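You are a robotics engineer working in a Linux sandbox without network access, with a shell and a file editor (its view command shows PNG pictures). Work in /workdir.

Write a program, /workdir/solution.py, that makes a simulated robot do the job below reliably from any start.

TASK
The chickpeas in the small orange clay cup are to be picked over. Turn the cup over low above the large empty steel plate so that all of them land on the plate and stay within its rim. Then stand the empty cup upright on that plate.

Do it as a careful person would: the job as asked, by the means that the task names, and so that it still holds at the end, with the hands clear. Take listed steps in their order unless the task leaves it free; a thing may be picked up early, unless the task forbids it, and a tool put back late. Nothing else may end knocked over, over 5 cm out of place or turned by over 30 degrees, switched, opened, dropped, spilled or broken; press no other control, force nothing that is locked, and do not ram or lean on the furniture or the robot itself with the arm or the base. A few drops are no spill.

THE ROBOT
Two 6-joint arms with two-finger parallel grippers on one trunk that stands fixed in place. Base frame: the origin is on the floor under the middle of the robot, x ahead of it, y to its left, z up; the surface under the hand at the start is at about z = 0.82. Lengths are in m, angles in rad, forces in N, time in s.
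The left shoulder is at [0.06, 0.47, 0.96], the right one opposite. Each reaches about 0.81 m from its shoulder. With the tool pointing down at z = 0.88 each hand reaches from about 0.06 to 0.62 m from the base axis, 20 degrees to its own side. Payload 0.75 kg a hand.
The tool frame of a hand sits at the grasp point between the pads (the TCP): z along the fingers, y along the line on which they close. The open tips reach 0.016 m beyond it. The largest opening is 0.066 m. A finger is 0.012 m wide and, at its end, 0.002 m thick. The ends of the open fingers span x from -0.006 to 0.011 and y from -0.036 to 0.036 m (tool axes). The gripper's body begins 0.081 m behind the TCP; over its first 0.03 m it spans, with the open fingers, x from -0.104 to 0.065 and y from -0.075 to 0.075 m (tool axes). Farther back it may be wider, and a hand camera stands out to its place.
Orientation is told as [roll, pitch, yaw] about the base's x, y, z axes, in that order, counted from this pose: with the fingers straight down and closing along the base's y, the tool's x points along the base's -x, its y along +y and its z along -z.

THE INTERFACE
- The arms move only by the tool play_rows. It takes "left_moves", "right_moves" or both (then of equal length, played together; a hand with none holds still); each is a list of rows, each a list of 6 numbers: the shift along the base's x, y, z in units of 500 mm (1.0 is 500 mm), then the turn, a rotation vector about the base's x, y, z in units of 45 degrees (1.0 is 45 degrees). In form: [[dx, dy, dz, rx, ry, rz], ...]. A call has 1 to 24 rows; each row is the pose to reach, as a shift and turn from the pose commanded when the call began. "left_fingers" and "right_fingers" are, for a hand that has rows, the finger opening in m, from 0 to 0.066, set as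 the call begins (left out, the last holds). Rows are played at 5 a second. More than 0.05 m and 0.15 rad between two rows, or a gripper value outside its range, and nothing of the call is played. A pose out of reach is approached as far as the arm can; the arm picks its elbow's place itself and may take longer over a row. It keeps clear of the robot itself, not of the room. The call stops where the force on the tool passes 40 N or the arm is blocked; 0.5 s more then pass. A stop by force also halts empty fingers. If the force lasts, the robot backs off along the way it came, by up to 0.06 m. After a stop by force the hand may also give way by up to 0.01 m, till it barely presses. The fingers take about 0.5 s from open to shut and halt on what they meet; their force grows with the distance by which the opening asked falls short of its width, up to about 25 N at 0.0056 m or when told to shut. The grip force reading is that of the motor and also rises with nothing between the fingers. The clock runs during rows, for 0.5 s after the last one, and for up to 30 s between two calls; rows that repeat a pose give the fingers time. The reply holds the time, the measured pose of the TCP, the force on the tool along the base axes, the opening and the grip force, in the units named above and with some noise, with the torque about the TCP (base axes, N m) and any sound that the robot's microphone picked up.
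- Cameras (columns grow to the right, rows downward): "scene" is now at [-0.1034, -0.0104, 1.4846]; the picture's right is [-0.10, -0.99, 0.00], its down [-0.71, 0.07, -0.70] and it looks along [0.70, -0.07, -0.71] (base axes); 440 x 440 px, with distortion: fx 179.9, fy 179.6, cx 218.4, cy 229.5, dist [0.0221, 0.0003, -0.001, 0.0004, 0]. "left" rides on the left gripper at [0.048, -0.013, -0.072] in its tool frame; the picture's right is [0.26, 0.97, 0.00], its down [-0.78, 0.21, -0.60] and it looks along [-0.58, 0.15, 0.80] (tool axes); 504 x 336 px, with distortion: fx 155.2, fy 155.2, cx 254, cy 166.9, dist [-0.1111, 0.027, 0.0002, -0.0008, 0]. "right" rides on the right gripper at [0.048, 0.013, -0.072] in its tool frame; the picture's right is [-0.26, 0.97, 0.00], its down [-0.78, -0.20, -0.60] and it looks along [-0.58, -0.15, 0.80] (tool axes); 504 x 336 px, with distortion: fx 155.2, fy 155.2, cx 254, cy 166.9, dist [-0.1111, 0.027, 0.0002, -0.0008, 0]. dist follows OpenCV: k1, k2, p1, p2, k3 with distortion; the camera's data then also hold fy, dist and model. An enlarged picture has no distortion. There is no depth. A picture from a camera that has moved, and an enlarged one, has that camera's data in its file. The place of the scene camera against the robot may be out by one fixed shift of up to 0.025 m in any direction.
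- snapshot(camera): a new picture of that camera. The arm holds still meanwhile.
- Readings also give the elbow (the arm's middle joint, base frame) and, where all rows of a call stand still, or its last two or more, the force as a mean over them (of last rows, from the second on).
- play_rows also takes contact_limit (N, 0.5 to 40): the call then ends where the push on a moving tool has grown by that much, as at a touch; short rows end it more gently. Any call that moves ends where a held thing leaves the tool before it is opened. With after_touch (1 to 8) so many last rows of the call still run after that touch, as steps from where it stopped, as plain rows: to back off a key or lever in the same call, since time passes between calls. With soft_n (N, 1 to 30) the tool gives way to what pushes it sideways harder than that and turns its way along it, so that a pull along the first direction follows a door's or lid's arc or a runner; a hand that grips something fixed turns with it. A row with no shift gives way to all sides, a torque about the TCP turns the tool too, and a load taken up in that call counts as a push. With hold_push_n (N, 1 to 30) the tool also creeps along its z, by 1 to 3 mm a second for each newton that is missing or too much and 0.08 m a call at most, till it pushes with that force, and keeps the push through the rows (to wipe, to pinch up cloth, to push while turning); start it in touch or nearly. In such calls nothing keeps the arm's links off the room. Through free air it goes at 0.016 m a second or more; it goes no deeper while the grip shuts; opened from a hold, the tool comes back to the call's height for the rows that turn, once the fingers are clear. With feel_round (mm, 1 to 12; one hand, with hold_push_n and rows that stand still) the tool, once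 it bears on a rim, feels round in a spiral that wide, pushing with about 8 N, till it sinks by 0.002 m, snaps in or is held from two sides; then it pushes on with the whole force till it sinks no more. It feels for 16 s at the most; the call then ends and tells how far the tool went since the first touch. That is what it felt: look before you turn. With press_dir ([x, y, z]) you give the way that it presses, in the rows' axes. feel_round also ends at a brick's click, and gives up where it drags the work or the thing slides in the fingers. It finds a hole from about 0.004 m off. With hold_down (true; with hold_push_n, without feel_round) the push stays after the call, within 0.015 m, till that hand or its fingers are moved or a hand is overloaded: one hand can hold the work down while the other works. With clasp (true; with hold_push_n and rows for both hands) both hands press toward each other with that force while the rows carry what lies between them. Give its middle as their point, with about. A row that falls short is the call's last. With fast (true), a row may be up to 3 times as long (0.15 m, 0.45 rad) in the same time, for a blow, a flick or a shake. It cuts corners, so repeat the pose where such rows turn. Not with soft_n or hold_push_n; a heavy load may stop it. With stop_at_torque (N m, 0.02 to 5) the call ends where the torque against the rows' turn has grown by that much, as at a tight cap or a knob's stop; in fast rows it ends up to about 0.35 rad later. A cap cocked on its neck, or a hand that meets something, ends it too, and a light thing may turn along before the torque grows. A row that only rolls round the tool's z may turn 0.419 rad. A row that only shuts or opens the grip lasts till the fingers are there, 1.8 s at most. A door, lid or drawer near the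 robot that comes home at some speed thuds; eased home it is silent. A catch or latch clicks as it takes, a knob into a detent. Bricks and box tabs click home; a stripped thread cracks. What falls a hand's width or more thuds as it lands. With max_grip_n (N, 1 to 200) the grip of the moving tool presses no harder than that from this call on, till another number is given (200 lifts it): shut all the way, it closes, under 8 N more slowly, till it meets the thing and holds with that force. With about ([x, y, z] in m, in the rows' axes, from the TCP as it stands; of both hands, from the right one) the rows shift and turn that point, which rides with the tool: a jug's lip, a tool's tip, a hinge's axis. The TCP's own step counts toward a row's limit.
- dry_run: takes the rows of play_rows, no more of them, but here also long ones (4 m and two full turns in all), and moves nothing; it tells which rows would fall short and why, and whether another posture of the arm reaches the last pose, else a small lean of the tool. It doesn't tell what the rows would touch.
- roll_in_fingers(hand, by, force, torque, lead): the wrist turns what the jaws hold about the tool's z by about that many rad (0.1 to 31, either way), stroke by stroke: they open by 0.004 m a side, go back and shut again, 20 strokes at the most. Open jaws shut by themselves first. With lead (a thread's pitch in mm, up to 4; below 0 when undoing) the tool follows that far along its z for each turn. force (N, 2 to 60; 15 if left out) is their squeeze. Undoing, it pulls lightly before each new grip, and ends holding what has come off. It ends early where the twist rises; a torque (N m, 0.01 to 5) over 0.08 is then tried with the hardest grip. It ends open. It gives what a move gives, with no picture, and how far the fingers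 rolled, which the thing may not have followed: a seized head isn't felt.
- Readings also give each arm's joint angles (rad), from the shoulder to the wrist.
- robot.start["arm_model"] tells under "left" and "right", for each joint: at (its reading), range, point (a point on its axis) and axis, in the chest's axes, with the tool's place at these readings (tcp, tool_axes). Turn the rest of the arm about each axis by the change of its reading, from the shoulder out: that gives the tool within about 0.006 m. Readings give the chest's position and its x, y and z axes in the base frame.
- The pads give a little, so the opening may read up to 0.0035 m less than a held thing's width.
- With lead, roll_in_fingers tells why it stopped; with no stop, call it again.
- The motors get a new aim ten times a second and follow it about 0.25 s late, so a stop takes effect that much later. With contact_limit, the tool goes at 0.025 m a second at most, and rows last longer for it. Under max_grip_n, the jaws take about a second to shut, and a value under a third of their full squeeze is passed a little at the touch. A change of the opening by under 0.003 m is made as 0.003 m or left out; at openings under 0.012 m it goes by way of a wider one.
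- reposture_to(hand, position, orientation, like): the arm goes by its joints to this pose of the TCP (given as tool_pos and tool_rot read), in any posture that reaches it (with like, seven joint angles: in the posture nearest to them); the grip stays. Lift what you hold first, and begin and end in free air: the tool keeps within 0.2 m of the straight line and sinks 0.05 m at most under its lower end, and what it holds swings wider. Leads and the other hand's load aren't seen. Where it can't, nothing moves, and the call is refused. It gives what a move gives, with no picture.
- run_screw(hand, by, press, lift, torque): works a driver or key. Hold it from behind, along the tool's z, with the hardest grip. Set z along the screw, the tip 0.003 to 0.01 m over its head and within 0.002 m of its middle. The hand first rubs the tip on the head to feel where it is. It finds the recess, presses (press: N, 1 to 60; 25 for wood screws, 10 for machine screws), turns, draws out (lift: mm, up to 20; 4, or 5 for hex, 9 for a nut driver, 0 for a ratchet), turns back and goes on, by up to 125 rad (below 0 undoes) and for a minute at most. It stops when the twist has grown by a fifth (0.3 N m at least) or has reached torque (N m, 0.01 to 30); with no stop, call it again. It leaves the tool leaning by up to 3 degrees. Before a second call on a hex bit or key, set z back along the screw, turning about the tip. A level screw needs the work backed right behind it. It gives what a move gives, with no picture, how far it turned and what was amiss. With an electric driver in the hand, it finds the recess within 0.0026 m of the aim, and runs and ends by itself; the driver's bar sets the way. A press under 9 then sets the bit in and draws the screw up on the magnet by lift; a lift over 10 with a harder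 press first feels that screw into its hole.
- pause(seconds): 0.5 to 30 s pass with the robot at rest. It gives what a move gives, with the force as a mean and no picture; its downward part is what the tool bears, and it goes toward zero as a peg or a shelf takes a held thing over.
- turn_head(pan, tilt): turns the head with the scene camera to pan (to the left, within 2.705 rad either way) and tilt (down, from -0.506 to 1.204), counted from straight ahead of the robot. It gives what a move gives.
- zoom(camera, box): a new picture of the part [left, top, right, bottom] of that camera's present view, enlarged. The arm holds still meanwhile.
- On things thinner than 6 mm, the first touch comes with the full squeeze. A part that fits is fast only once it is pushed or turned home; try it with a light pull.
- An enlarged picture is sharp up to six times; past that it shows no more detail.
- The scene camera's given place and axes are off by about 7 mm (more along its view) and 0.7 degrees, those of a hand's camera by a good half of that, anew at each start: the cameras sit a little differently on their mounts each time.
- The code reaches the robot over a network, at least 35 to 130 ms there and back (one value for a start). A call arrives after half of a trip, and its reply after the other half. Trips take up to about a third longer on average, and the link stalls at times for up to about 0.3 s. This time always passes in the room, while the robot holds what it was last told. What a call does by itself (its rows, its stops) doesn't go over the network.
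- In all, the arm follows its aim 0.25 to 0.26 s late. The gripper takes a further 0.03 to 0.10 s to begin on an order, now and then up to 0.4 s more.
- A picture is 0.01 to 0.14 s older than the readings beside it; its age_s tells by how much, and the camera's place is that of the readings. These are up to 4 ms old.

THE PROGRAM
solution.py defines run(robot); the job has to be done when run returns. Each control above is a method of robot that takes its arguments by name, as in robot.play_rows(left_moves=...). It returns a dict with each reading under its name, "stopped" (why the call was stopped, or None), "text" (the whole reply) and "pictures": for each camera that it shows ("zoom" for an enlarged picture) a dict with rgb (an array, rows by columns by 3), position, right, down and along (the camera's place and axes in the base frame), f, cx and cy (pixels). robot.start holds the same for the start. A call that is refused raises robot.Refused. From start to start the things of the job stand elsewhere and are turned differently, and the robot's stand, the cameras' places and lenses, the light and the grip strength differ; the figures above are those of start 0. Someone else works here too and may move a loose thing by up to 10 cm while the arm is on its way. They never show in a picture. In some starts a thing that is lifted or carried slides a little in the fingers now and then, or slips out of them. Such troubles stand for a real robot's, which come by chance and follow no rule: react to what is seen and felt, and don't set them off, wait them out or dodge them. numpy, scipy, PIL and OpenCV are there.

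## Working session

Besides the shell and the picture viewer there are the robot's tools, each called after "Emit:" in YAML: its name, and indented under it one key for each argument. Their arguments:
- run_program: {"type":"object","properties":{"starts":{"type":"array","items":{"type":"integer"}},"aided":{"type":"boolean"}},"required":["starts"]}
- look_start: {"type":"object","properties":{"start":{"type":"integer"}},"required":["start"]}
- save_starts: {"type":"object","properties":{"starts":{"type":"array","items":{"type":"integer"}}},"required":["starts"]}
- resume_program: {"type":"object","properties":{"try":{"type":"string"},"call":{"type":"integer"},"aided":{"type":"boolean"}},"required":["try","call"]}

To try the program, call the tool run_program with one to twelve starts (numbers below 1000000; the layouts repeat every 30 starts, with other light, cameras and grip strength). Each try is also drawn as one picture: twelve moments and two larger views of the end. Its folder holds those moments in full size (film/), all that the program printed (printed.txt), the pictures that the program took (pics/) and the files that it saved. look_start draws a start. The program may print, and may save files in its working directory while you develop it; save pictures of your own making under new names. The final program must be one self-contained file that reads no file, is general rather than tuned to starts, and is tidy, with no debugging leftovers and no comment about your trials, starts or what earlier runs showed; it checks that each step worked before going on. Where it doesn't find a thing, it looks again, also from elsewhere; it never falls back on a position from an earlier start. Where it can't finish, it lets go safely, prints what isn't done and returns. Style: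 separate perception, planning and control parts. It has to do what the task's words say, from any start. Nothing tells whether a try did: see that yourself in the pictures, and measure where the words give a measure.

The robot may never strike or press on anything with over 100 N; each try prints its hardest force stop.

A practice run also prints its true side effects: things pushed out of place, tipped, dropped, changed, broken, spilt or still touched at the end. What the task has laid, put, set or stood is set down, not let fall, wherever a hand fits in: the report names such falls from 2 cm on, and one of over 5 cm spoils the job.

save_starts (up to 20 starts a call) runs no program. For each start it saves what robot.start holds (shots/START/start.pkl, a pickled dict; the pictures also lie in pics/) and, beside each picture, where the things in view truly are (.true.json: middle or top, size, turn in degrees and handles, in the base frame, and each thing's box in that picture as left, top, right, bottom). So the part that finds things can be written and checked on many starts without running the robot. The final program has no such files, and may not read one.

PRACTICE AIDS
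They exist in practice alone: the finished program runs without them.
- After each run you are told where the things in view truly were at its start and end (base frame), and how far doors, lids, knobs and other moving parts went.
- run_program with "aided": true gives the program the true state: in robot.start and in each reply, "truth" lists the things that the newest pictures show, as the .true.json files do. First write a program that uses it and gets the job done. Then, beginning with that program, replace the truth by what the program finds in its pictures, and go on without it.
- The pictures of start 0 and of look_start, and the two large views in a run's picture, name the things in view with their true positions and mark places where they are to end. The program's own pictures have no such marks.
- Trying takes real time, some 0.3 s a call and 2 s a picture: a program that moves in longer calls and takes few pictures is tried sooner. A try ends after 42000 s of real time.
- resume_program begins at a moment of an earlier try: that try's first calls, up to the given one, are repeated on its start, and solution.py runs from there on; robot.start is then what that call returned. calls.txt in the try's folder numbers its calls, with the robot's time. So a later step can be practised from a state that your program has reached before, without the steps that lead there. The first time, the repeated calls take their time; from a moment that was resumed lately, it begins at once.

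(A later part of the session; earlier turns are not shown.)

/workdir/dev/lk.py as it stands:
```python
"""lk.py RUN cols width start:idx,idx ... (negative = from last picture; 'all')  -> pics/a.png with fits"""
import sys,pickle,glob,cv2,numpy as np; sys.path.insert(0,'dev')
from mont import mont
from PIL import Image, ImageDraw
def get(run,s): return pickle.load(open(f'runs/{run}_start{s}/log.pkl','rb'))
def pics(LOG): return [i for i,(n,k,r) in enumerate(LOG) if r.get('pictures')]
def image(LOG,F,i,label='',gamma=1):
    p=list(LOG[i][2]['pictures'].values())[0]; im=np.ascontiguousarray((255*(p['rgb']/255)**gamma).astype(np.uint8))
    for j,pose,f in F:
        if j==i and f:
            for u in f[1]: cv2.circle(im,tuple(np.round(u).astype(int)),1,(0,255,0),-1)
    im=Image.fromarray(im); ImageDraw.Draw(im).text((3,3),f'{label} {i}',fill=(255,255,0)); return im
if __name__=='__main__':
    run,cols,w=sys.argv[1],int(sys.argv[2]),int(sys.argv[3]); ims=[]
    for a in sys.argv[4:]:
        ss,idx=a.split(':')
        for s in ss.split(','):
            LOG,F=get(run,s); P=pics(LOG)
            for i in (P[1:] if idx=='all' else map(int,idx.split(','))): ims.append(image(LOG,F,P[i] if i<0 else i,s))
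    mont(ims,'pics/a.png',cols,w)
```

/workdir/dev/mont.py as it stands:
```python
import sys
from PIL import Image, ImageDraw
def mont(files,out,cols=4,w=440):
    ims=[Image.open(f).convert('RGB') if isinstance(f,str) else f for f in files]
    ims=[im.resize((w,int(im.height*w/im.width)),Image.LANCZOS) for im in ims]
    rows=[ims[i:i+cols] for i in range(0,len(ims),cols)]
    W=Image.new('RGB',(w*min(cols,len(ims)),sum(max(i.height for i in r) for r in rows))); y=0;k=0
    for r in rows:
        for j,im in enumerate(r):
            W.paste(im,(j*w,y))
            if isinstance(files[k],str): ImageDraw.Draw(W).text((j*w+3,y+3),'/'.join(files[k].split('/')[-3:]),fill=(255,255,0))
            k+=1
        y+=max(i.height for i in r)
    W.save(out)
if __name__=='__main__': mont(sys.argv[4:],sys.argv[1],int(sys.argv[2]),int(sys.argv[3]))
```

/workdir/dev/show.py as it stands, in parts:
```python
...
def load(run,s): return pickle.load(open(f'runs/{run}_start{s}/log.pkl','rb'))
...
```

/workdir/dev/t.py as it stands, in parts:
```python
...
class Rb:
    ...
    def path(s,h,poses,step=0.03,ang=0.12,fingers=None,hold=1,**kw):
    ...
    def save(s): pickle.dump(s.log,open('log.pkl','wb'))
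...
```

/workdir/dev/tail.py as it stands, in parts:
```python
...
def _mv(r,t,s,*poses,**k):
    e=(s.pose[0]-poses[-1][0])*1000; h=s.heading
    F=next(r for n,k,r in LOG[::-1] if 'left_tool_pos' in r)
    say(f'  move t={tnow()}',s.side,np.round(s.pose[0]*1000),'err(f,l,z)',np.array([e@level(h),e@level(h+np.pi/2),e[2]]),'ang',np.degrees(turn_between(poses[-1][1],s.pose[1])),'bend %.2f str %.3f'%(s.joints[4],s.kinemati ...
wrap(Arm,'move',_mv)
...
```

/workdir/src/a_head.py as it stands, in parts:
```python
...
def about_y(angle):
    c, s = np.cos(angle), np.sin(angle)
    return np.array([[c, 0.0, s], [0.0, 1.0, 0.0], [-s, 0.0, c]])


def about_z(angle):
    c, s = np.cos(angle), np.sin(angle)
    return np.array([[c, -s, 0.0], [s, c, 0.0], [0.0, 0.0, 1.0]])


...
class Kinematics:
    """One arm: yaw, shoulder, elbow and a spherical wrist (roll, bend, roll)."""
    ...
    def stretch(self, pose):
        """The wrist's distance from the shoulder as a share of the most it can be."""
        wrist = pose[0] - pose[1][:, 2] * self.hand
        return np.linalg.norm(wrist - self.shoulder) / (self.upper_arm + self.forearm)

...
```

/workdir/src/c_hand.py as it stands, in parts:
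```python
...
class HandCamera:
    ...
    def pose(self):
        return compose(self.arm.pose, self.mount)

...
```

```bash
cd /workdir && for s in 19 12 18; do echo "--- $s"; grep -E "HELD|SETBACK|!!|cycle" runs/014_start$s/trace.txt | sed 's/mid(f,l,up)//; s/  HELD//' | cut -c1-100; done
```

```text
--- 19
[37]  t=34.9  [-19.9   0.    1.6] pitch 36.2 side 0.1 gap 0.0562
[39]  t=36.8  [-20.9   0.2 -18.6] pitch 37.3 side -0.9 gap 0.0578
[41]  t=38.6  [-22.1  -0.6 -17.8] pitch 37.6 side 0.6 gap 0.0566
[43]  t=40.2  [-22.2  -0.7 -17.8] pitch 37.7 side 0.6 gap 0.0568
[50] == cycle 0
[52]  t=50.5  [-17.8  -1.2  -1.1] pitch 35.7 side 1.2 gap 0.0559
[54]  t=52.3  [-15.9  -1.6  -3.9] pitch 39.5 side 2.7 gap 0.0559
[56]  t=54.0  [-17.7  -1.2  -1. ] pitch 35.5 side 1.1 gap 0.0559
[58]  t=56.3  [-18.6  -1.7  -0.5] pitch 38.3 side 1.8 gap 0.0538
[63] == cycle 1
[65]  t=64.7  [-19.1  -1.5  -0.4] pitch 37.4 side 1.3 gap 0.0536
[67]  t=66.5  [-18.6   0.9 -12.4] pitch 55.7 side -0.2 gap 0.0557
[69]  t=68.5  [-12.6   0.  -20.2] pitch 58.8 side 0.1 gap 0.0555
[71]  t=70.1  [-12.7   0.1 -20. ] pitch 58.9 side 0.1 gap 0.0555
[78] == cycle 2
[80]  t=81.4  [-19.   -0.5  -1.3] pitch 36.9 side 0.7 gap 0.0532
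[82]  t=83.3  [-19.   -0.6  -1.2] pitch 36.8 side 0.7 gap 0.0532
[84]  t=84.9  [-19.   -0.6  -1.2] pitch 36.8 side 0.5 gap 0.0532
[86]  t=86.6  [-19.   -0.6  -1.2] pitch 36.8 side 0.6 gap 0.0532
[92] == cycle 3
[94]  t=96.3  [-17.5  -1.2  -3.6] pitch 39.7 side 1.7 gap 0.0534
[96]  t=98.3  [-19.8  -0.2   1.6] pitch 40.1 side 0.5 gap 0.0524
[98]  t=100.0  [-19.8  -0.2   1.6] pitch 40.2 side 0.3 gap 0.0524
[100]  t=101.7  [-19.9  -0.1   1.5] pitch 40.5 side 0.8 gap 0.0524
[107] == cycle 4
[109]  t=111.7  [-18.9  -0.5  -2.3] pitch 36.8 side 0.6 gap 0.0534
[111]  t=113.5  [-18.9  -0.5  -2.1] pitch 36.5 side 0.8 gap 0.0534
[113]  t=115.2  [-19.   -0.6  -2.2] pitch 37.1 side 0.6 gap 0.0534
[115]  t=116.9  [-19.1  -0.4  -2.1] pitch 36.7 side 0.7 gap 0.0534
[120] == cycle 5
[122]  t=125.2  [-18.9  -0.6  -2.2] pitch 36.6 side 0.8 gap 0.0534
[124]  t=127.1  [-19.5  -0.   -1. ] pitch 38.9 side 0.3 gap 0.0528
[126]  t=128.8  [-19.5  -0.1  -1. ] pitch 38.8 side 0.1 gap 0.0528
[128]  t=130.5  [-19.6  -0.   -0.9] pitch 38.6 side 0.2 gap 0.0528
[133] == cycle 6
[135]  t=139.3  [-20.5  -0.1  -0.9] pitch 38.5 side 0.5 gap 0.0528
[137]  t=141.2  [-20.4  -0.2  -0.8] pitch 38.2 side 0.5 gap 0.0528
[139]  t=142.9  [-17.9  -0.6  -2.5] pitch 46.1 side 1.3 gap 0.0521
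[141]  t=144.6  [-22.1   0.3   3.8] pitch 45.0 side 0.5 gap 0.0515
[148] == cycle 7
[150]  t=154.9  [-18.8   0.1   0.2] pitch 36.6 side 1.2 gap 0.0528
[152]  t=156.9  [-17.   -0.4  -2.8] pitch 39.9 side 2.1 gap 0.0528
[154]  t=158.7  [-18.9   0.    0.2] pitch 36.6 side 0.8 gap 0.0528
[156]  t=160.3  [-18.8   0.    0.2] pitch 36.6 side 1.0 gap 0.0528
[161] == cycle 8
[163]  t=168.9  [-16.1  -0.8  -3.8] pitch 40.5 side 2.5 gap 0.0528
[165]  t=170.9  [-19.    0.1   0.3] pitch 36.8 side 1.2 gap 0.053
[167]  t=172.6  [-18.9  -0.    0.2] pitch 36.6 side 1.0 gap 0.053
[169]  t=174.3  [-16.7  -0.6  -3.4] pitch 40.2 side 2.4 gap 0.053
[175] == cycle 9
[177]  t=184.2  [-21.5  -0.1  -0.9] pitch 40.2 side 1.2 gap 0.0528
[179]  t=186.1  [-21.5  -0.1  -0.7] pitch 39.8 side 1.0 gap 0.0528
--- 12
[31]  t=29.6  [-22.1   0.7   2.8] pitch 35.8 side 0.2 gap 0.0556
[34]  t=32.5  [-20.2   0.2   0.7] pitch 37.1 side 0.0 gap 0.0556
[36]  t=34.1  [-20.2   0.3   0.7] pitch 37.2 side 0.0 gap 0.0556
[38]  t=35.7  [-21.6   0.7   2.5] pitch 35.6 side 0.3 gap 0.0556
[43] == cycle 0
[45]  t=43.5  [-17.6   0.2   1.4] pitch 35.5 side 1.1 gap 0.0543
[47]  t=45.4  [-17.5   0.1   1.4] pitch 35.1 side 0.9 gap 0.0545
[49]  t=47.0  [-17.5   0.1   1.3] pitch 35.2 side 0.7 gap 0.0545
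[51]  t=48.6  [-17.6   0.2   1.3] pitch 36.1 side 1.5 gap 0.0545
[58] == cycle 1
[60]  t=57.8  [-21.    0.4   1.4] pitch 35.8 side 1.8 gap 0.0537
[62]  t=59.6  [-19.6   0.2  -0.1] pitch 37.2 side 2.1 gap 0.054
[64]  t=61.1  [-19.6   0.2  -0.2] pitch 37.5 side 2.0 gap 0.054
[66]  t=62.8  [-19.7   0.2  -0.2] pitch 37.5 side 2.0 gap 0.054
[72] == cycle 2
[74]  t=71.7  [-21.8   0.4  -0.9] pitch 37.6 side 1.4 gap 0.0532
[76]  t=73.5  [-21.8   0.5  -0.9] pitch 38.0 side 1.5 gap 0.0532
[78]  t=75.1  [-21.8   0.5  -0.9] pitch 37.9 side 1.4 gap 0.0532
[80]  t=76.8  [-21.8   0.5  -0.9] pitch 37.9 side 1.4 gap 0.0532
[90] == cycle 3
[92]  t=87.9  [-18.1   1.1   2.6] pitch 37.9 side 0.2 gap 0.0529
[94]  t=89.7  [-18.    1.    2.6] pitch 37.8 side 0.1 gap 0.0529
[96]  t=91.3  [-18.    1.    2.7] pitch 37.6 side -0.1 gap 0.0529
[98]  t=92.9  [-18.    1.    2.7] pitch 37.5 side -0.1 gap 0.0529
[105] == cycle 4
[107]  t=101.9  [-19.9   1.1  -0.8] pitch 36.8 side 0.4 gap 0.0532
[109]  t=103.7  [-19.9   1.1  -0.8] pitch 37.1 side 0.2 gap 0.0532
[111]  t=105.3  [-19.8   1.   -0.8] pitch 37.0 side 0.3 gap 0.0532
[113]  t=106.8  [-19.9   1.1  -0.7] pitch 37.0 side 0.3 gap 0.0532
[118] == cycle 5
[120]  t=114.3  [-20.8   0.9  -1.3] pitch 37.3 side 0.5 gap 0.0532
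[122]  t=116.2  [-20.7   0.9  -1.3] pitch 37.4 side 0.3 gap 0.0532
[124]  t=117.8  [-20.7   0.8  -1.4] pitch 37.4 side 0.3 gap 0.0532
[126]  t=119.4  [-20.7   0.9  -1.3] pitch 37.4 side 0.3 gap 0.0532
[133] == cycle 6
[135]  t=129.4  [-20.4   1.    0.5] pitch 37.3 side 0.2 gap 0.0532
[137] SETBACK the cup is not to be seen between the fingers
[139] SETBACK the cup is not to be seen between the fingers
--- 18
[33]  t=31.5  [-20.1  -1.   -0.8] pitch 35.9 side 0.8 gap 0.0565
[36]  t=34.4  [-20.2  -0.9  -0.9] pitch 36.9 side 1.4 gap 0.0565
[38]  t=36.0  [-20.2  -0.9  -0.9] pitch 37.0 side 1.5 gap 0.0565
[40]  t=37.6  [-20.2  -1.   -0.9] pitch 36.9 side 1.6 gap 0.0565
[45] == cycle 0
[47]  t=46.1  [-20.4  -1.4  -0.9] pitch 36.8 side 1.4 gap 0.0562
[49]  t=48.0  [-20.2  -1.5  -0.7] pitch 36.5 side 1.2 gap 0.0562
[51]  t=49.6  [-18.3  -0.5  -0.1] pitch 38.4 side 0.8 gap 0.0554
[53]  t=51.2  [-17.9  -0.9  -0.1] pitch 36.6 side -0.2 gap 0.0554
[58] == cycle 1
[60]  t=59.1  [-18.6  -0.7   1.3] pitch 38.3 side 1.3 gap 0.0551
[62]  t=60.9  [-18.2  -1.2   1.4] pitch 36.0 side 0.1 gap 0.0551
[64]  t=62.6  [-18.7  -0.9   1.4] pitch 38.7 side 1.2 gap 0.0551
[66]  t=64.4  [-18.1  -1.2   1.5] pitch 36.1 side -0.2 gap 0.0551
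[71] == cycle 2
[73]  t=72.4  [-19.   -1.4   0.8] pitch 37.8 side 1.9 gap 0.0547
[75]  t=74.2  [-18.6  -1.6   0.9] pitch 35.7 side 0.7 gap 0.0547
[77]  t=75.9  [-18.9  -1.4   0.8] pitch 37.9 side 1.8 gap 0.0547
[79]  t=77.6  [-18.5  -1.6   0.9] pitch 35.5 side 0.6 gap 0.0547
[86] == cycle 3
[88]  t=87.0  [-19.5  -1.2  -0.5] pitch 37.5 side 1.1 gap 0.0547
[90]  t=88.9  [-22.   -0.6   2.5] pitch 34.7 side 1.0 gap 0.0547
[92]  t=90.6  [-19.2  -1.5  -0.2] pitch 36.9 side -0.0 gap 0.0547
[94]  t=92.3  [-21.3  -0.8   1.5] pitch 36.1 side 1.0 gap 0.0547
[99] == cycle 4
[101]  t=100.2  [-20.   -1.3   0.5] pitch 35.2 side -0.5 gap 0.0544
[103]  t=102.1  [-21.3  -1.9   0.7] pitch 39.4 side 1.6 gap 0.0526
[105]  t=103.7  [-21.4  -1.9   0.6] pitch 39.3 side 1.8 gap 0.0526
[107]  t=105.3  [-21.3  -1.9   0.7] pitch 39.2 side 1.7 gap 0.0526
[114] == cycle 5
[116]  t=114.5  [-19.6  -1.7  -1.3] pitch 36.0 side 1.1 gap 0.0533
[118]  t=116.4  [-19.6  -1.8  -1.3] pitch 35.9 side 0.9 gap 0.0533
[120]  t=118.1  [-19.7  -1.5  -1.3] pitch 36.5 side 1.2 gap 0.0533
[122]  t=119.8  [-19.7  -1.6  -1.3] pitch 36.6 side 1.3 gap 0.0533
[129] == cycle 6
[131]  t=129.0  [-17.6  -1.6  -1.8] pitch 36.0 side 0.4 gap 0.0536
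[133]  t=130.9  [-17.7  -1.2   0.2] pitch 40.3 side 1.2 gap 0.0529
[135]  t=132.6  [-19.3  -0.8   1.8] pitch 38.7 side 0.9 gap 0.0529
[137]  t=134.2  [-17.8  -1.1   0.2] pitch 40.2 side 1.1 gap 0.0529
[144] == cycle 7
[146]  t=143.1  [-20.1  -0.9  -0.3] pitch 37.4 side 0.7 gap 0.0529
[148]  t=144.9  [-22.   -0.6   1.9] pitch 35.3 side 0.6 gap 0.0529
[150]  t=146.6  [-20.1  -0.9  -0.1] pitch 37.7 side 0.9 gap 0.0529
[152]  t=148.2  [-20.1  -1.   -0.2] pitch 37.3 side 0.7 gap 0.0529
[157] == cycle 8
[159] SETBACK the cup is not to be seen between the fingers
[161]  t=157.7  [-20.4  -1.    0.3] pitch 37.2 side 0.8 gap 0.0526
```

```bash
cd /workdir && python3 - <<'EOF'
import pickle,numpy as np
np.set_printoptions(suppress=True,precision=4,linewidth=200)
LOG,F=pickle.load(open('runs/009_start18/log.pkl','rb'))
rows=np.array(LOG[131][1]['right_moves']); print(rows[:,:3]*500)
open('solution.py','w').write(f'''
import numpy as np
from scipy.spatial.transform import Rotation as R
rows=np.array({rows.tolist()})
def cup(r):
    for t in r.get('truth') or []:
        if 'cup' in str(t.get('name')): return {{k:v for k,v in t.items() if k not in('name','box','size')}}
def run(robot):
    o=np.zeros(6)
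    for a,b in ((0,3),(3,5),(5,6),(6,7),(7,8),(8,9),(9,10),(10,12)):
        r=robot.play_rows(right_moves=(rows[a:b]-o).tolist()); o=rows[b-1]
        s=robot.snapshot(camera='right')
        print(b,r['t'],r['right_tool_pos'],r['right_finger_gap'],(r['stopped'] or '')[:60],cup(s))
''')
EOF
```

```text
[[ -1.6027  17.6832 -23.4959]
 [ -1.5852  35.3648 -23.5927]
 [ -1.5714  53.0315 -23.7019]
 [ -1.5632  70.6835 -23.8251]
 [ -1.5625  88.3212 -23.9644]
 [ -1.572  105.9449 -24.1216]
 [ -1.5947 123.5549 -24.2982]
 [ -1.6343 141.1513 -24.4957]
 [ -1.6949 158.7341 -24.7149]
 [ -1.7817 176.3022 -24.9559]
 [ -1.9002 193.853  -25.2179]
 [ -2.0408 210.4615 -25.8403]
 [ -2.2759 227.9796 -26.2039]
 [ -2.5892 245.438  -26.5863]
 [ -3.0476 262.7435 -27.0065]
 [ -3.0476 262.7435 -27.0065]]
```

Emit:
resume_program:
  try: "009_start18"
  call: 130
  aided: true

```text
start 18: the program ran to its end; ended at 151 s after 16 calls; force stops 6, the hardest at 40 N; side effects: clay cup tipped; spilled 6 ml or g; something was spilt; picture: runs/015_start18/film.png
truly, at the start (base frame, m): clay cup middle [0.487, -0.163, 0.855], turned 65.0 degrees; thali plate middle [0.491, 0.123, 0.833], turned 172.0 degrees; puri press lid middle [0.601, -0.29, 0.857], turned to -0.0 degrees (shut 0.0, open 105.0)
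truly, at the end (base frame, m): clay cup middle [0.501, -0.076, 0.848], turned 105.0 degrees; thali plate middle [0.496, 0.103, 0.833], turned 172.0 degrees; churn pot middle [0.75, 0.05, 0.906], turned 180.0 degrees; churn paddle middle [0.75, 0.05, 0.889], turned to -0.0 degrees (shut 0.0, open 360.0); utensil drawer middle [0.543, -0.15, 0.679], slid to 0.0 (shut 0.0, open 0.336); churn crank middle [0.78, -0.004, 1.022], turned to -0.0 degrees (shut 0.0, open 360.0); hand mill crank middle [0.69, 0.316, 0.898], turned to -0.0 degrees (shut 0.0, open 360.0); churn head middle [0.802, 0.05, 1.066], slid to -0.0 (shut 0.0, open 0.14); puri press lid middle [0.601, -0.29, 0.857], turned to -0.0 degrees (shut 0.0, open 105.0); masala drawer middle [0.544, 0.43, 0.679], slid to 0.0 (shut 0.0, open 0.336)
truly, parts that move: puri press lid turns from 0 (shut) to 105 (open) degrees: -0 at the start, -0 to -0 on the way, -0 at the end; churn crank turns from 0 (shut) to 360 (open) degrees: -0 at the start, -0 to -0 on the way, -0 at the end; churn paddle turns from 0 (shut) to 360 (open) degrees: -0 at the start, -0 to -0 on the way, -0 at the end; utensil drawer slides from 0 (shut) to 336 (open) mm: 0 at the start, 0 to 0 on the way, 0 at the end; churn head slides from 0 (shut) to 140 (open) mm: -0 at the start, -0 to -0 on the way, -0 at the end; hand mill crank turns from 0 (shut) to 360 (open) degrees: -0 at the start, -0 to -0 on the way, -0 at the end; masala drawer slides from 0 (shut) to 336 (open) mm: 0 at the start, 0 to 0 on the way, 0 at the end
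3 144.1 [0.5048, -0.111, 0.9001] 0.0551  {'centre': [0.497, -0.11, 0.898], 'yaw': 149.0, 'tilt': 3, 'foot_top_z': [0.861, 0.935]}
5 146.1 [0.5054, -0.0738, 0.8985] 0.0 stopped in row 2 (right hand): the held thing left the tool; {'centre': [0.501, -0.076, 0.848], 'yaw': 105.0, 'tilt': 85, 'foot_top_z': [0.801, 0.896]}
6 146.9 [0.5052, -0.0599, 0.9031] 0.0  {'centre': [0.501, -0.076, 0.848], 'yaw': 105.0, 'tilt': 85, 'foot_top_z': [0.801, 0.896]}
7 147.8 [0.5061, -0.0426, 0.9022] 0.0  {'centre': [0.501, -0.076, 0.848], 'yaw': 105.0, 'tilt': 85, 'foot_top_z': [0.801, 0.896]}
8 148.6 [0.5061, -0.0254, 0.9025] 0.0  {'centre': [0.501, -0.076, 0.848], 'yaw': 105.0, 'tilt': 85, 'foot_top_z': [0.801, 0.896]}
9 149.4 [0.5056, -0.0075, 0.9018] 0.0  {'centre': [0.501, -0.076, 0.848], 'yaw': 105.0, 'tilt': 85, 'foot_top_z': [0.801, 0.896]}
10 150.3 [0.5055, 0.0104, 0.9006] 0.0  {'centre': [0.501, -0.076, 0.848], 'yaw': 105.0, 'tilt': 85, 'foot_top_z': [0.801, 0.896]}
12 151.3 [0.5054, 0.0458, 0.8995] 0.0  {'centre': [0.501, -0.076, 0.848], 'yaw': 105.0, 'tilt': 85, 'foot_top_z': [0.801, 0.896]}
```

```bash
cd /workdir && python3 - <<'EOF'
import pickle,numpy as np
np.set_printoptions(suppress=True,precision=4,linewidth=200)
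LOG,F=pickle.load(open('runs/009_start18/log.pkl','rb'))
rows=np.array(LOG[131][1]['right_moves'])
open('solution.py','w').write(f'''
import numpy as np
rows=np.array({rows.tolist()})
def cup(r):
    for t in r.get('truth') or []:
        if 'cup' in str(t.get('name')): return t['centre'],t['tilt']
def show(robot,r):
    s=robot.snapshot(camera='right')
    print(r['t'],r['right_tool_pos'],r['right_finger_gap'],r['right_grasp_force'],(r['stopped'] or '')[:60],cup(s))
def run(robot):
    d=np.array([np.cos(-.2),np.sin(-.2),0])*0.016/0.5
    show(robot,robot.play_rows(right_moves=[[*d*k,0,0,0] for k in (.5,1)]))
    show(robot,robot.play_rows(right_moves=[[0]*6]*2,right_fingers=0.0))
    show(robot,robot.play_rows(right_moves={LOG[126][1]['right_moves']}))
    for i in range(8):
        show(robot,robot.play_rows(right_moves=[[0,k*0.018/0.5*(1 if i%2==0 else -1),0,0,0,0] for k in range(1,6)]))
''')
EOF
```

```text
(no output)
```

Emit:
resume_program:
  try: "009_start18"
  call: 123
  aided: true

```text
start 18: the program ran to its end; ended at 156 s after 22 calls; force stops 6, the hardest at 40 N; side effects: clay cup is still touched; picture: runs/016_start18/film.png
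truly, at the start (base frame, m): clay cup middle [0.487, -0.163, 0.855], turned 65.0 degrees; thali plate middle [0.491, 0.123, 0.833], turned 172.0 degrees; puri press lid middle [0.601, -0.29, 0.857], turned to -0.0 degrees (shut 0.0, open 105.0)
truly, at the end (base frame, m): clay cup middle [0.502, -0.159, 0.872], turned 142.0 degrees; thali plate middle [0.496, 0.103, 0.833], turned 172.0 degrees; puri press lid middle [0.601, -0.29, 0.857], turned to -0.0 degrees (shut 0.0, open 105.0); utensil drawer middle [0.543, -0.15, 0.679], slid to 0.0 (shut 0.0, open 0.336); churn pot middle [0.75, 0.05, 0.906], turned 180.0 degrees; churn paddle middle [0.75, 0.05, 0.889], turned to -0.0 degrees (shut 0.0, open 360.0); churn crank middle [0.78, -0.004, 1.022], turned to -0.0 degrees (shut 0.0, open 360.0); dough ball middle [0.5, -0.54, 0.839]; churn head middle [0.802, 0.05, 1.066], slid to -0.0 (shut 0.0, open 0.14); thali plate middle [0.5, -0.57, 0.833], turned 180.0 degrees; dough ball middle [0.5, -0.6, 0.839]
truly, parts that move: puri press lid turns from 0 (shut) to 105 (open) degrees: -0 at the start, -0 to -0 on the way, -0 at the end; churn crank turns from 0 (shut) to 360 (open) degrees: -0 at the start, -0 to -0 on the way, -0 at the end; churn paddle turns from 0 (shut) to 360 (open) degrees: -0 at the start, -0 to -0 on the way, -0 at the end; utensil drawer slides from 0 (shut) to 336 (open) mm: 0 at the start, 0 to 0 on the way, 0 at the end; churn head slides from 0 (shut) to 140 (open) mm: -0 at the start, -0 to -0 on the way, -0 at the end; hand mill crank turns from 0 (shut) to 360 (open) degrees: -0 at the start, -0 to -0 on the way, -0 at the end; masala drawer slides from 0 (shut) to 336 (open) mm: 0 at the start, 0 to 0 on the way, 0 at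 the end
138.7 [0.5179, -0.1637, 0.8587] 0.0659 0.1  ([0.494, -0.159, 0.855], 0)
140.5 [0.519, -0.1631, 0.8586] 0.0529 27.2  ([0.495, -0.159, 0.855], 0)
142.1 [0.5172, -0.1644, 0.8914] 0.0529 26.5  ([0.494, -0.16, 0.89], 3)
143.9 [0.5199, -0.0749, 0.9113] 0.0554 26.6  ([0.504, -0.071, 0.883], 24)
145.5 [0.5202, -0.1616, 0.8966] 0.0554 27.5  ([0.503, -0.159, 0.868], 23)
147.2 [0.5206, -0.0756, 0.9121] 0.0554 26.6  ([0.505, -0.071, 0.883], 24)
148.8 [0.5198, -0.1616, 0.8967] 0.0554 26.8  ([0.503, -0.158, 0.868], 23)
150.5 [0.5207, -0.0763, 0.9121] 0.0547 27.4  ([0.504, -0.072, 0.886], 26)
152.2 [0.5193, -0.1618, 0.8976] 0.0547 27.1  ([0.501, -0.159, 0.871], 26)
153.8 [0.5205, -0.0758, 0.9123] 0.0547 26.9  ([0.503, -0.071, 0.886], 26)
155.5 [0.5199, -0.1623, 0.8979] 0.0547 27.2  ([0.502, -0.159, 0.872], 26)
```

```bash
cd /workdir && sed -i 's/    d=np.array(\[np.cos(-.2),np.sin(-.2),0\])\*0.016\/0.5/    d=np.array([np.cos(-.2),np.sin(-.2),-0.65])*0.016\/0.5/; s/range(8)/range(3)/' solution.py && grep -n "d=np" solution.py
```

```text
11:    d=np.array([np.cos(-.2),np.sin(-.2),-0.65])*0.016/0.5
```

Emit:
resume_program:
  try: "009_start18"
  call: 123
  aided: true

```text
start 18: the program ran to its end; ended at 147 s after 12 calls; force stops 0; side effects: clay cup is still touched; picture: runs/017_start18/film.png
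truly, at the start (base frame, m): clay cup middle [0.487, -0.163, 0.855], turned 65.0 degrees; thali plate middle [0.491, 0.123, 0.833], turned 172.0 degrees; puri press lid middle [0.601, -0.29, 0.857], turned to -0.0 degrees (shut 0.0, open 105.0)
truly, at the end (base frame, m): clay cup middle [0.498, -0.071, 0.911], turned 141.0 degrees; thali plate middle [0.496, 0.103, 0.833], turned 172.0 degrees; puri press lid middle [0.601, -0.29, 0.857], turned to -0.0 degrees (shut 0.0, open 105.0); utensil drawer middle [0.543, -0.15, 0.679], slid to 0.0 (shut 0.0, open 0.336); churn pot middle [0.75, 0.05, 0.906], turned 180.0 degrees; churn paddle middle [0.75, 0.05, 0.889], turned to -0.0 degrees (shut 0.0, open 360.0); churn crank middle [0.78, -0.004, 1.022], turned to -0.0 degrees (shut 0.0, open 360.0); churn head middle [0.802, 0.05, 1.066], slid to -0.0 (shut 0.0, open 0.14); hand mill crank middle [0.69, 0.316, 0.898], turned to -0.0 degrees (shut 0.0, open 360.0)
truly, parts that move: puri press lid turns from 0 (shut) to 105 (open) degrees: -0 at the start, -0 to -0 on the way, -0 at the end; utensil drawer slides from 0 (shut) to 336 (open) mm: 0 at the start, 0 to 0 on the way, 0 at the end; churn paddle turns from 0 (shut) to 360 (open) degrees: -0 at the start, -0 to -0 on the way, -0 at the end; churn crank turns from 0 (shut) to 360 (open) degrees: -0 at the start, -0 to -0 on the way, -0 at the end; churn head slides from 0 (shut) to 140 (open) mm: -0 at the start, -0 to -0 on the way, -0 at the end; hand mill crank turns from 0 (shut) to 360 (open) degrees: -0 at the start, -0 to -0 on the way, -0 at the end
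138.7 [0.5175, -0.1639, 0.8476] 0.0659 0.2  ([0.494, -0.159, 0.855], 0)
139.9 [0.5188, -0.1628, 0.8475] 0.0515 26.6  ([0.495, -0.159, 0.855], 0)
141.6 [0.5168, -0.165, 0.8814] 0.0511 26.3  ([0.495, -0.16, 0.891], 2)
143.2 [0.5197, -0.0754, 0.9013] 0.0511 26.3  ([0.498, -0.07, 0.911], 2)
144.9 [0.5191, -0.1614, 0.8861] 0.0511 26.8  ([0.497, -0.157, 0.895], 2)
146.6 [0.52, -0.0757, 0.9022] 0.0511 26.2  ([0.498, -0.071, 0.911], 2)
```

```bash
cd /workdir && sed -i 's/show(robot,robot.play_rows(right_moves=\[\[0\]\*6\]\*2,right_fingers=0.0))/robot.play_rows(right_moves=[[0]*6]*2,right_fingers=0.0); show(robot,robot.pause(seconds=0.5))/' solution.py && grep -n "pause" solution.py
```

```text
13:    robot.play_rows(right_moves=[[0]*6]*2,right_fingers=0.0); show(robot,robot.pause(seconds=0.5))
```

Emit:
resume_program:
  try: "009_start18"
  call: 123
  aided: true

```text
start 18: the program ran to its end; ended at 148 s after 13 calls; force stops 0; side effects: clay cup is still touched; picture: runs/018_start18/film.png
truly, at the start (base frame, m): clay cup middle [0.487, -0.163, 0.855], turned 65.0 degrees; thali plate middle [0.491, 0.123, 0.833], turned 172.0 degrees; puri press lid middle [0.601, -0.29, 0.857], turned to -0.0 degrees (shut 0.0, open 105.0)
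truly, at the end (base frame, m): clay cup middle [0.499, -0.071, 0.912], turned 143.0 degrees; thali plate middle [0.496, 0.103, 0.833], turned 172.0 degrees; puri press lid middle [0.601, -0.29, 0.857], turned to -0.0 degrees (shut 0.0, open 105.0); utensil drawer middle [0.543, -0.15, 0.679], slid to 0.0 (shut 0.0, open 0.336); churn pot middle [0.75, 0.05, 0.906], turned 180.0 degrees; churn paddle middle [0.75, 0.05, 0.889], turned to -0.0 degrees (shut 0.0, open 360.0); churn crank middle [0.78, -0.004, 1.022], turned to -0.0 degrees (shut 0.0, open 360.0); churn head middle [0.802, 0.05, 1.066], slid to -0.0 (shut 0.0, open 0.14); hand mill crank middle [0.69, 0.316, 0.898], turned to -0.0 degrees (shut 0.0, open 360.0)
truly, parts that move: puri press lid turns from 0 (shut) to 105 (open) degrees: -0 at the start, -0 to -0 on the way, -0 at the end; utensil drawer slides from 0 (shut) to 336 (open) mm: 0 at the start, 0 to 0 on the way, 0 at the end; churn paddle turns from 0 (shut) to 360 (open) degrees: -0 at the start, -0 to -0 on the way, -0 at the end; churn crank turns from 0 (shut) to 360 (open) degrees: -0 at the start, -0 to -0 on the way, -0 at the end; churn head slides from 0 (shut) to 140 (open) mm: -0 at the start, -0 to -0 on the way, -0 at the end; hand mill crank turns from 0 (shut) to 360 (open) degrees: -0 at the start, -0 to -0 on the way, -0 at the end
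138.7 [0.5175, -0.1639, 0.8476] 0.0659 0.2  ([0.494, -0.159, 0.855], 0)
141.0 [0.5189, -0.1627, 0.8475] 0.0515 27.3  ([0.495, -0.159, 0.855], 0)
142.7 [0.5169, -0.1647, 0.8808] 0.0511 27.1  ([0.494, -0.16, 0.89], 2)
144.3 [0.52, -0.0755, 0.901] 0.0511 27.1  ([0.498, -0.07, 0.91], 2)
145.9 [0.5198, -0.1617, 0.8861] 0.0504 24.1  ([0.497, -0.157, 0.897], 1)
147.6 [0.5205, -0.0754, 0.9016] 0.0504 24.0  ([0.499, -0.071, 0.912], 3)
```

```bash
cd /workdir && python3 dev/lk.py 014 4 400 19:37,39,67,69,163,165 12:135,137 18:88,90,159,161
```

```text
(no output)
```

View /workdir/pics/a.png

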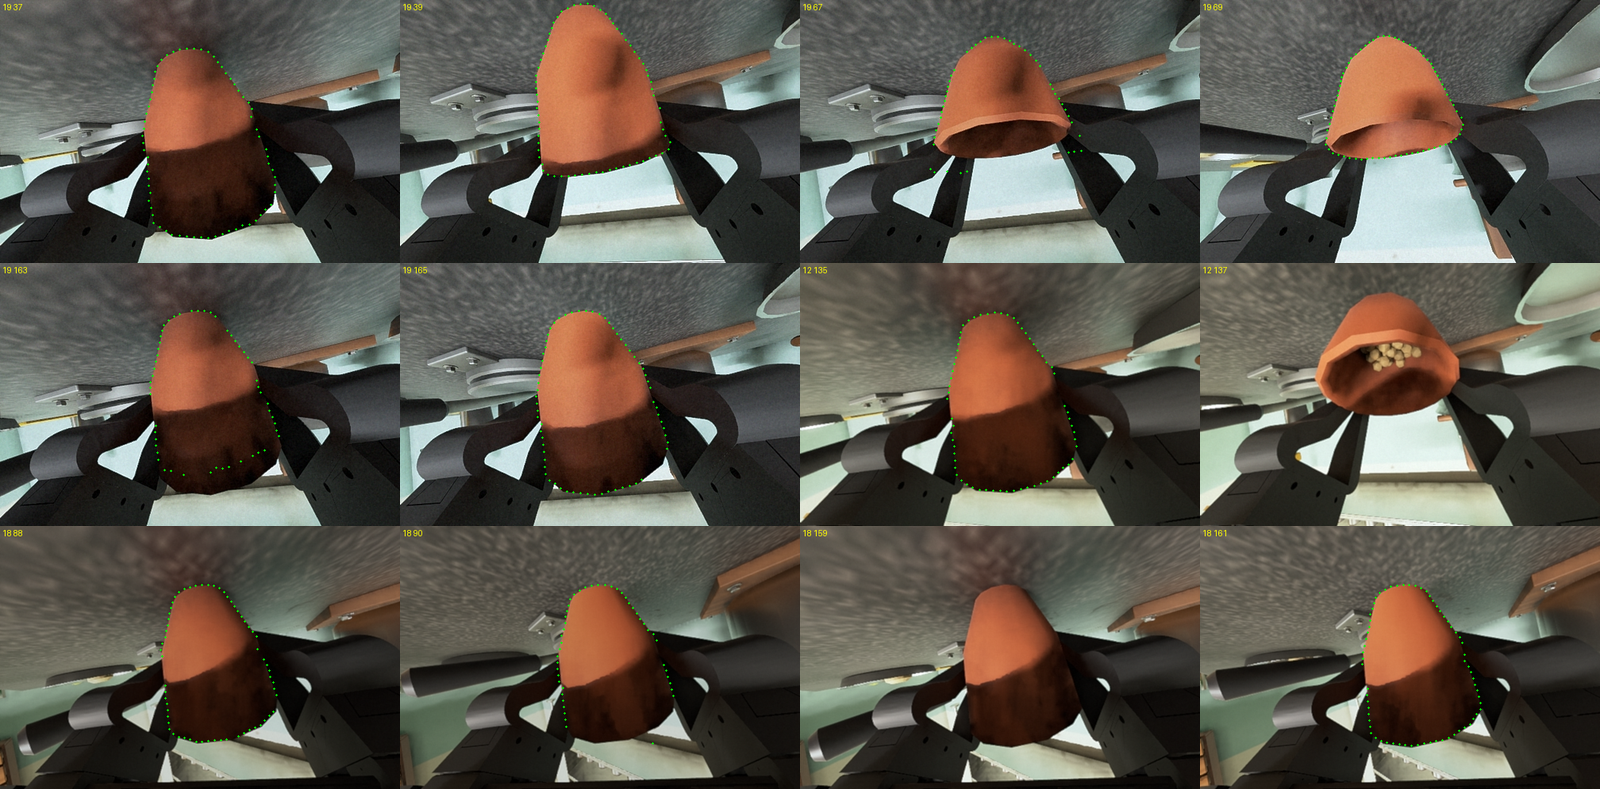

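```bash
cd /workdir
cat > dev/lagfit.py <<'EOF'
import sys,pickle,glob,numpy as np
sys.path.insert(0,'dev'); import sol_009 as S
np.set_printoptions(suppress=True,linewidth=200,precision=1)
rows=[]; FF=[]
for d in sorted(glob.glob('runs/009_*')+glob.glob('runs/014_*')):
    L=pickle.load(open(d+'/lags.pkl','rb')); LOG,F=pickle.load(open(d+'/log.pkl','rb'))
    K={s:S.Kinematics(LOG[0][2],s) for s in('left','right')}
    for side,j0,j1,cmd,way,gap,i in L:
        k=K[side]; p=k.pose(j1); st=k.stretch(p)
        FF.append((st,np.linalg.norm(LOG[i][2][side+'_wrist_force']),int(d.split('start')[1])))
        if j1[4]<0.25: continue
        # horizontal levers
        yaw=S.about_z(j1[0]); up=(yaw@S.about_y(j1[1]+k.crook))[:,2]*k.upper_arm; fo=(yaw@S.about_y(j1[1]+j1[2]))[:,2]*k.forearm; ha=p[1][:,2]*k.hand
        r=lambda v: v@yaw[:,0]
        rows.append((int(d.split('start')[1]),side=='left',*(j1-j0),*(j1-cmd),*way,gap,r(up),r(fo),r(ha),p[0][2],st,j1[4],j1[3]))
R=np.array(rows); np.save('dev/lagrows.npy',R); print(R.shape, k.upper_arm,k.forearm,k.hand)
FF=np.array(FF)
for lo in np.arange(.6,1.0,.025):
    m=(FF[:,0]>lo)&(FF[:,0]<=lo+.025)
    if m.any(): print('%.3f n=%d F max %.1f  F*sin max %.1f'%(lo,m.sum(),FF[m,1].max(),(FF[m,1]*np.sqrt(1-FF[m,0]**2)).max()))
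import matplotlib; matplotlib.use('Agg'); import matplotlib.pyplot as P
fig,ax=P.subplots(2,3,figsize=(16,9))
lever=R[:,21]+R[:,22]+R[:,23]*.6
for j,a in enumerate(ax.ravel()):
    m=np.abs(R[:,2+j])>0.01
    x=lever if j<2 else (R[:,22]+R[:,23]*.6 if j==2 else R[:,23])
    a.scatter(x[m],R[m,8+j]*1000,c=R[m,0],cmap='tab20',s=np.where(R[m,14+j]>0,8,25),marker='o'); a.set_title('joint %d'%j); a.grid()
P.tight_layout(); P.savefig('pics/a.png',dpi=80)
EOF
python3 dev/lagfit.py
```

```text
(645, 28) 0.3058299200536141 0.30005446172320116 0.19971026513426893
0.600 n=7 F max 17.9  F*sin max 14.2
0.625 n=32 F max 19.3  F*sin max 14.6
0.650 n=54 F max 18.9  F*sin max 14.3
0.675 n=76 F max 19.1  F*sin max 14.1
0.700 n=28 F max 17.3  F*sin max 12.3
0.725 n=32 F max 20.6  F*sin max 14.0
0.750 n=20 F max 28.8  F*sin max 18.7
0.775 n=96 F max 22.9  F*sin max 14.2
0.800 n=72 F max 23.6  F*sin max 13.7
0.825 n=24 F max 23.9  F*sin max 12.9
0.850 n=16 F max 34.1  F*sin max 17.8
0.875 n=11 F max 25.1  F*sin max 11.5
0.900 n=36 F max 29.4  F*sin max 12.2
0.925 n=58 F max 32.7  F*sin max 11.3
0.950 n=42 F max 34.4  F*sin max 9.6
0.975 n=12 F max 38.1  F*sin max 6.9Traceback (most recent call last):
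  File "/workdir/dev/lagfit.py", line 21, in <module>
    import matplotlib; matplotlib.use('Agg'); import matplotlib.pyplot as P
    ^^^^^^^^^^^^^^^^^
ModuleNotFoundError: No module named 'matplotlib'
```

```bash
cd /workdir && python3 - <<'EOF'
import numpy as np
np.set_printoptions(suppress=True,linewidth=200,precision=1)
R=np.load('dev/lagrows.npy')
st,left=R[:,0],R[:,1]; dj=R[:,2:8]; lag=R[:,8:14]; way=R[:,14:20]; gap=R[:,20]; up,fo,ha=R[:,21],R[:,22],R[:,23]; z=R[:,24]
held=(gap<.06)&(gap>.04)
for j in range(6):
  for w in (0,1):
    m=(np.abs(dj[:,j])>0.012)&(way[:,j]==w)&(np.sign(dj[:,j])==2*w-1)
    if j==1: m&=~(held&(z<.865))
    X={1:np.c_[np.ones(len(R)),up,fo,ha,held],2:np.c_[np.ones(len(R)),fo,ha,held],4:np.c_[np.ones(len(R)),ha*np.cos(R[:,27]),held]}.get(j,np.c_[np.ones(len(R)),held])
    y=lag[:,j]*1000
    k=m.copy()
    for it in range(4):
        c=np.linalg.lstsq(X[k],y[k],rcond=None)[0]; r=y-X@c; s=1.5*np.median(np.abs(r[m])); k=m&(np.abs(r)<3*s+.5)
    print('joint',j,'way',w,'n',m.sum(),'coef',c,'mad %.1f'%s,'per start',{(int(s_),int(l)):round(float(np.median(r[m&(st==s_)&(left==l)])),1) for s_ in np.unique(st) for l in (0,1) if (m&(st==s_)&(left==l)).sum()>2})
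EOF
```

```text
joint 0 way 0 n 159 coef [ 3.  -0.1] mad 1.7 per start {(1, 0): -0.6, (3, 0): -0.7, (7, 0): -0.9, (7, 1): 1.4, (9, 0): 0.1, (10, 0): 0.6, (12, 0): 0.4, (12, 1): -0.7, (18, 0): 0.2, (19, 0): -0.7, (19, 1): -0.7}
joint 0 way 1 n 147 coef [-2.6 -0.5] mad 1.4 per start {(1, 0): 0.1, (3, 0): 1.0, (7, 0): 0.6, (7, 1): 0.6, (9, 0): -0.6, (10, 0): 0.3, (12, 0): 0.1, (12, 1): -0.1, (18, 0): 0.3, (19, 0): -0.5, (19, 1): -0.2}
joint 1 way 0 n 137 coef [12.4 87.8 52.9 20.7  2.7] mad 2.7 per start {(1, 0): -0.3, (3, 0): 2.5, (7, 0): 1.0, (7, 1): 1.1, (9, 0): -3.1, (10, 0): -0.5, (12, 0): -1.9, (12, 1): 0.9, (18, 0): 0.7, (19, 0): -1.7}
joint 1 way 1 n 224 coef [-5.5 27.1 13.4  9.9  2.1] mad 2.6 per start {(1, 0): 1.4, (3, 0): -0.7, (7, 0): -1.8, (7, 1): -2.1, (9, 0): -3.4, (10, 0): -1.4, (12, 0): 1.2, (12, 1): 0.8, (18, 0): 0.2, (19, 0): -1.1, (19, 1): -1.9}
joint 2 way 0 n 228 coef [  5.1  45.3 -11.6  -0.4] mad 4.6 per start {(1, 0): -3.6, (3, 0): -0.9, (7, 0): -1.3, (7, 1): 2.0, (9, 0): 5.1, (10, 0): 0.1, (12, 0): -0.2, (12, 1): -0.8, (18, 0): 0.2, (19, 0): -0.3, (19, 1): 3.1}
joint 2 way 1 n 161 coef [-10.   25.2  35.7   0.5] mad 4.5 per start {(1, 0): 1.4, (3, 0): 0.7, (7, 0): -0.6, (7, 1): -0.6, (9, 0): 3.1, (10, 0): 1.4, (12, 0): -0.9, (12, 1): -0.8, (18, 0): -1.5, (19, 0): 1.2, (19, 1): -21.3}
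joint 3 way 0 n 222 coef [3.8 0.9] mad 6.8 per start {(1, 0): 2.6, (3, 0): 1.8, (7, 0): -2.1, (7, 1): -4.7, (9, 0): 1.7, (10, 0): 2.1, (12, 0): 3.7, (12, 1): -7.0, (18, 0): 2.4, (19, 0): 0.9, (19, 1): 0.2}
joint 3 way 1 n 170 coef [-4.2  4.9] mad 6.4 per start {(1, 0): 3.7, (3, 0): 0.7, (7, 0): 0.5, (7, 1): -5.3, (9, 0): -0.0, (10, 0): 2.6, (12, 0): 1.5, (12, 1): -7.6, (18, 0): 3.1, (19, 0): 2.2, (19, 1): -10.1}
joint 4 way 0 n 232 coef [ 1.6 28.4  0.6] mad 3.8 per start {(1, 0): 0.9, (3, 0): -0.5, (7, 0): -0.5, (7, 1): -3.3, (9, 0): -0.7, (10, 0): -0.1, (12, 0): 0.3, (12, 1): -0.1, (18, 0): -0.6, (19, 0): -1.1, (19, 1): 4.1}
joint 4 way 1 n 156 coef [-7.  23.7  1.6] mad 4.2 per start {(1, 0): -2.4, (3, 0): 2.0, (7, 0): 1.1, (7, 1): 2.1, (9, 0): -0.9, (10, 0): 3.1, (12, 0): -0.1, (12, 1): 0.2, (18, 0): 0.3, (19, 0): -1.5, (19, 1): -1.4}
joint 5 way 0 n 219 coef [3.  0.3] mad 5.1 per start {(1, 0): -1.4, (3, 0): 1.2, (7, 0): 0.8, (7, 1): 4.9, (9, 0): -2.7, (10, 0): 1.0, (12, 0): -1.6, (12, 1): 2.2, (18, 0): -2.4, (19, 0): -1.6, (19, 1): 10.4}
joint 5 way 1 n 229 coef [-3.1 -2.2] mad 5.6 per start {(1, 0): 1.1, (3, 0): 2.9, (7, 0): -1.4, (7, 1): 1.1, (9, 0): -1.4, (10, 0): -0.8, (12, 0): -0.4, (12, 1): 1.2, (18, 0): -0.9, (19, 0): -1.5, (19, 1): -0.9}
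```

```bash
cd /workdir && cat > dev/lagfit2.py <<'EOF'
import sys,pickle,glob,numpy as np
sys.path.insert(0,'dev'); import sol_009 as S
from scipy.optimize import least_squares
np.set_printoptions(suppress=True,linewidth=200,precision=1)
def load(k,j,w=(1,.55,.27)):
    def H(j):
        up=k.upper_arm*np.cos(j[1]+k.crook); fo=k.forearm*np.cos(j[1]+j[2]); ha=k.pose(j)[1][2,2]*k.hand
        return w[0]*up+w[1]*fo+w[2]*ha
    return np.array([(H(j)-H(j+1e-4*e))/1e-4 for e in np.eye(6)])
D=[]
for d in sorted(glob.glob('runs/009_*')+glob.glob('runs/014_*')):
    L=pickle.load(open(d+'/lags.pkl','rb')); LOG,F=pickle.load(open(d+'/log.pkl','rb'))
    K={s:S.Kinematics(LOG[0][2],s) for s in('left','right')}
    for side,j0,j1,cmd,way,gap,i in L:
        if j1[4]<0.25: continue
        D.append((j1-j0,(j1-cmd)*1000,way,load(K[side],j1),.04<gap<.06 and K[side].pose(j1)[0][2]<.868,j1))
dj,lag,way,ld,touch,J=[np.array(x) for x in zip(*D)]
for j in range(6):
    m=(np.abs(dj[:,j])>0.012)&(np.sign(dj[:,j])==2*way[:,j]-1)&~touch
    sg=1-2*way[m,j]; X=np.c_[ld[m,j],sg,sg*np.abs(ld[m,j])]; y=lag[m,j]
    for name,XX in(('3',X),('2',X[:,:2]),('4',np.c_[X,np.ones(len(X))])):
        c=least_squares(lambda c:XX@c-y,np.zeros(XX.shape[1]),loss='soft_l1',f_scale=2).x; r=XX@c-y
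        print(j,name,m.sum(),c,'mad %.1f  p95 %.1f'%(1.5*np.median(np.abs(r)),np.percentile(np.abs(r),95)),'load range',np.round(np.percentile(ld[m,j],[2,98])*1000))
EOF
python3 dev/lagfit2.py
```

```text
0 3 306 [0.  2.9 0. ] mad 1.4  p95 3.4 load range [0. 0.]
0 2 306 [0.  2.9] mad 1.4  p95 3.4 load range [0. 0.]
0 4 306 [0.  2.9 0.5 0.1] mad 1.4  p95 3.4 load range [0. 0.]
1 3 347 [71.6  9.8 31.6] mad 2.8  p95 7.0 load range [199. 478.]
1 2 347 [70.3 20.7] mad 3.4  p95 8.7 load range [199. 478.]
1 4 347 [59.3  9.9 31.   4.3] mad 2.7  p95 7.1 load range [199. 478.]
2 3 355 [46.   7.9  0.4] mad 4.5  p95 11.9 load range [118. 198.]
2 2 355 [46.  8.] mad 4.5  p95 11.9 load range [118. 198.]
2 4 355 [55.9  7.8  0.9 -1.6] mad 4.4  p95 11.7 load range [118. 198.]
3 3 325 [171.8   1.3  45.6] mad 4.5  p95 10.8 load range [-32.  37.]
3 2 325 [171.7   2.5] mad 4.7  p95 10.7 load range [-32.  37.]
3 4 325 [189.9   1.   60.   -0.9] mad 4.7  p95 10.6 load range [-32.  37.]
4 3 336 [104.9   4.4 -46.6] mad 3.9  p95 7.6 load range [-35.  25.]
4 2 336 [106.8   3.6] mad 4.0  p95 7.6 load range [-35.  25.]
4 4 336 [ 73.8   4.6 -48.   -1.1] mad 3.5  p95 7.5 load range [-35.  25.]
5 3 380 [0.  3.2 0. ] mad 5.0  p95 11.6 load range [0. 0.]
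5 2 380 [0.  3.2] mad 5.0  p95 11.6 load range [0. 0.]
5 4 380 [ 0.   3.2  0.  -0.4] mad 5.3  p95 11.9 load range [0. 0.]
```

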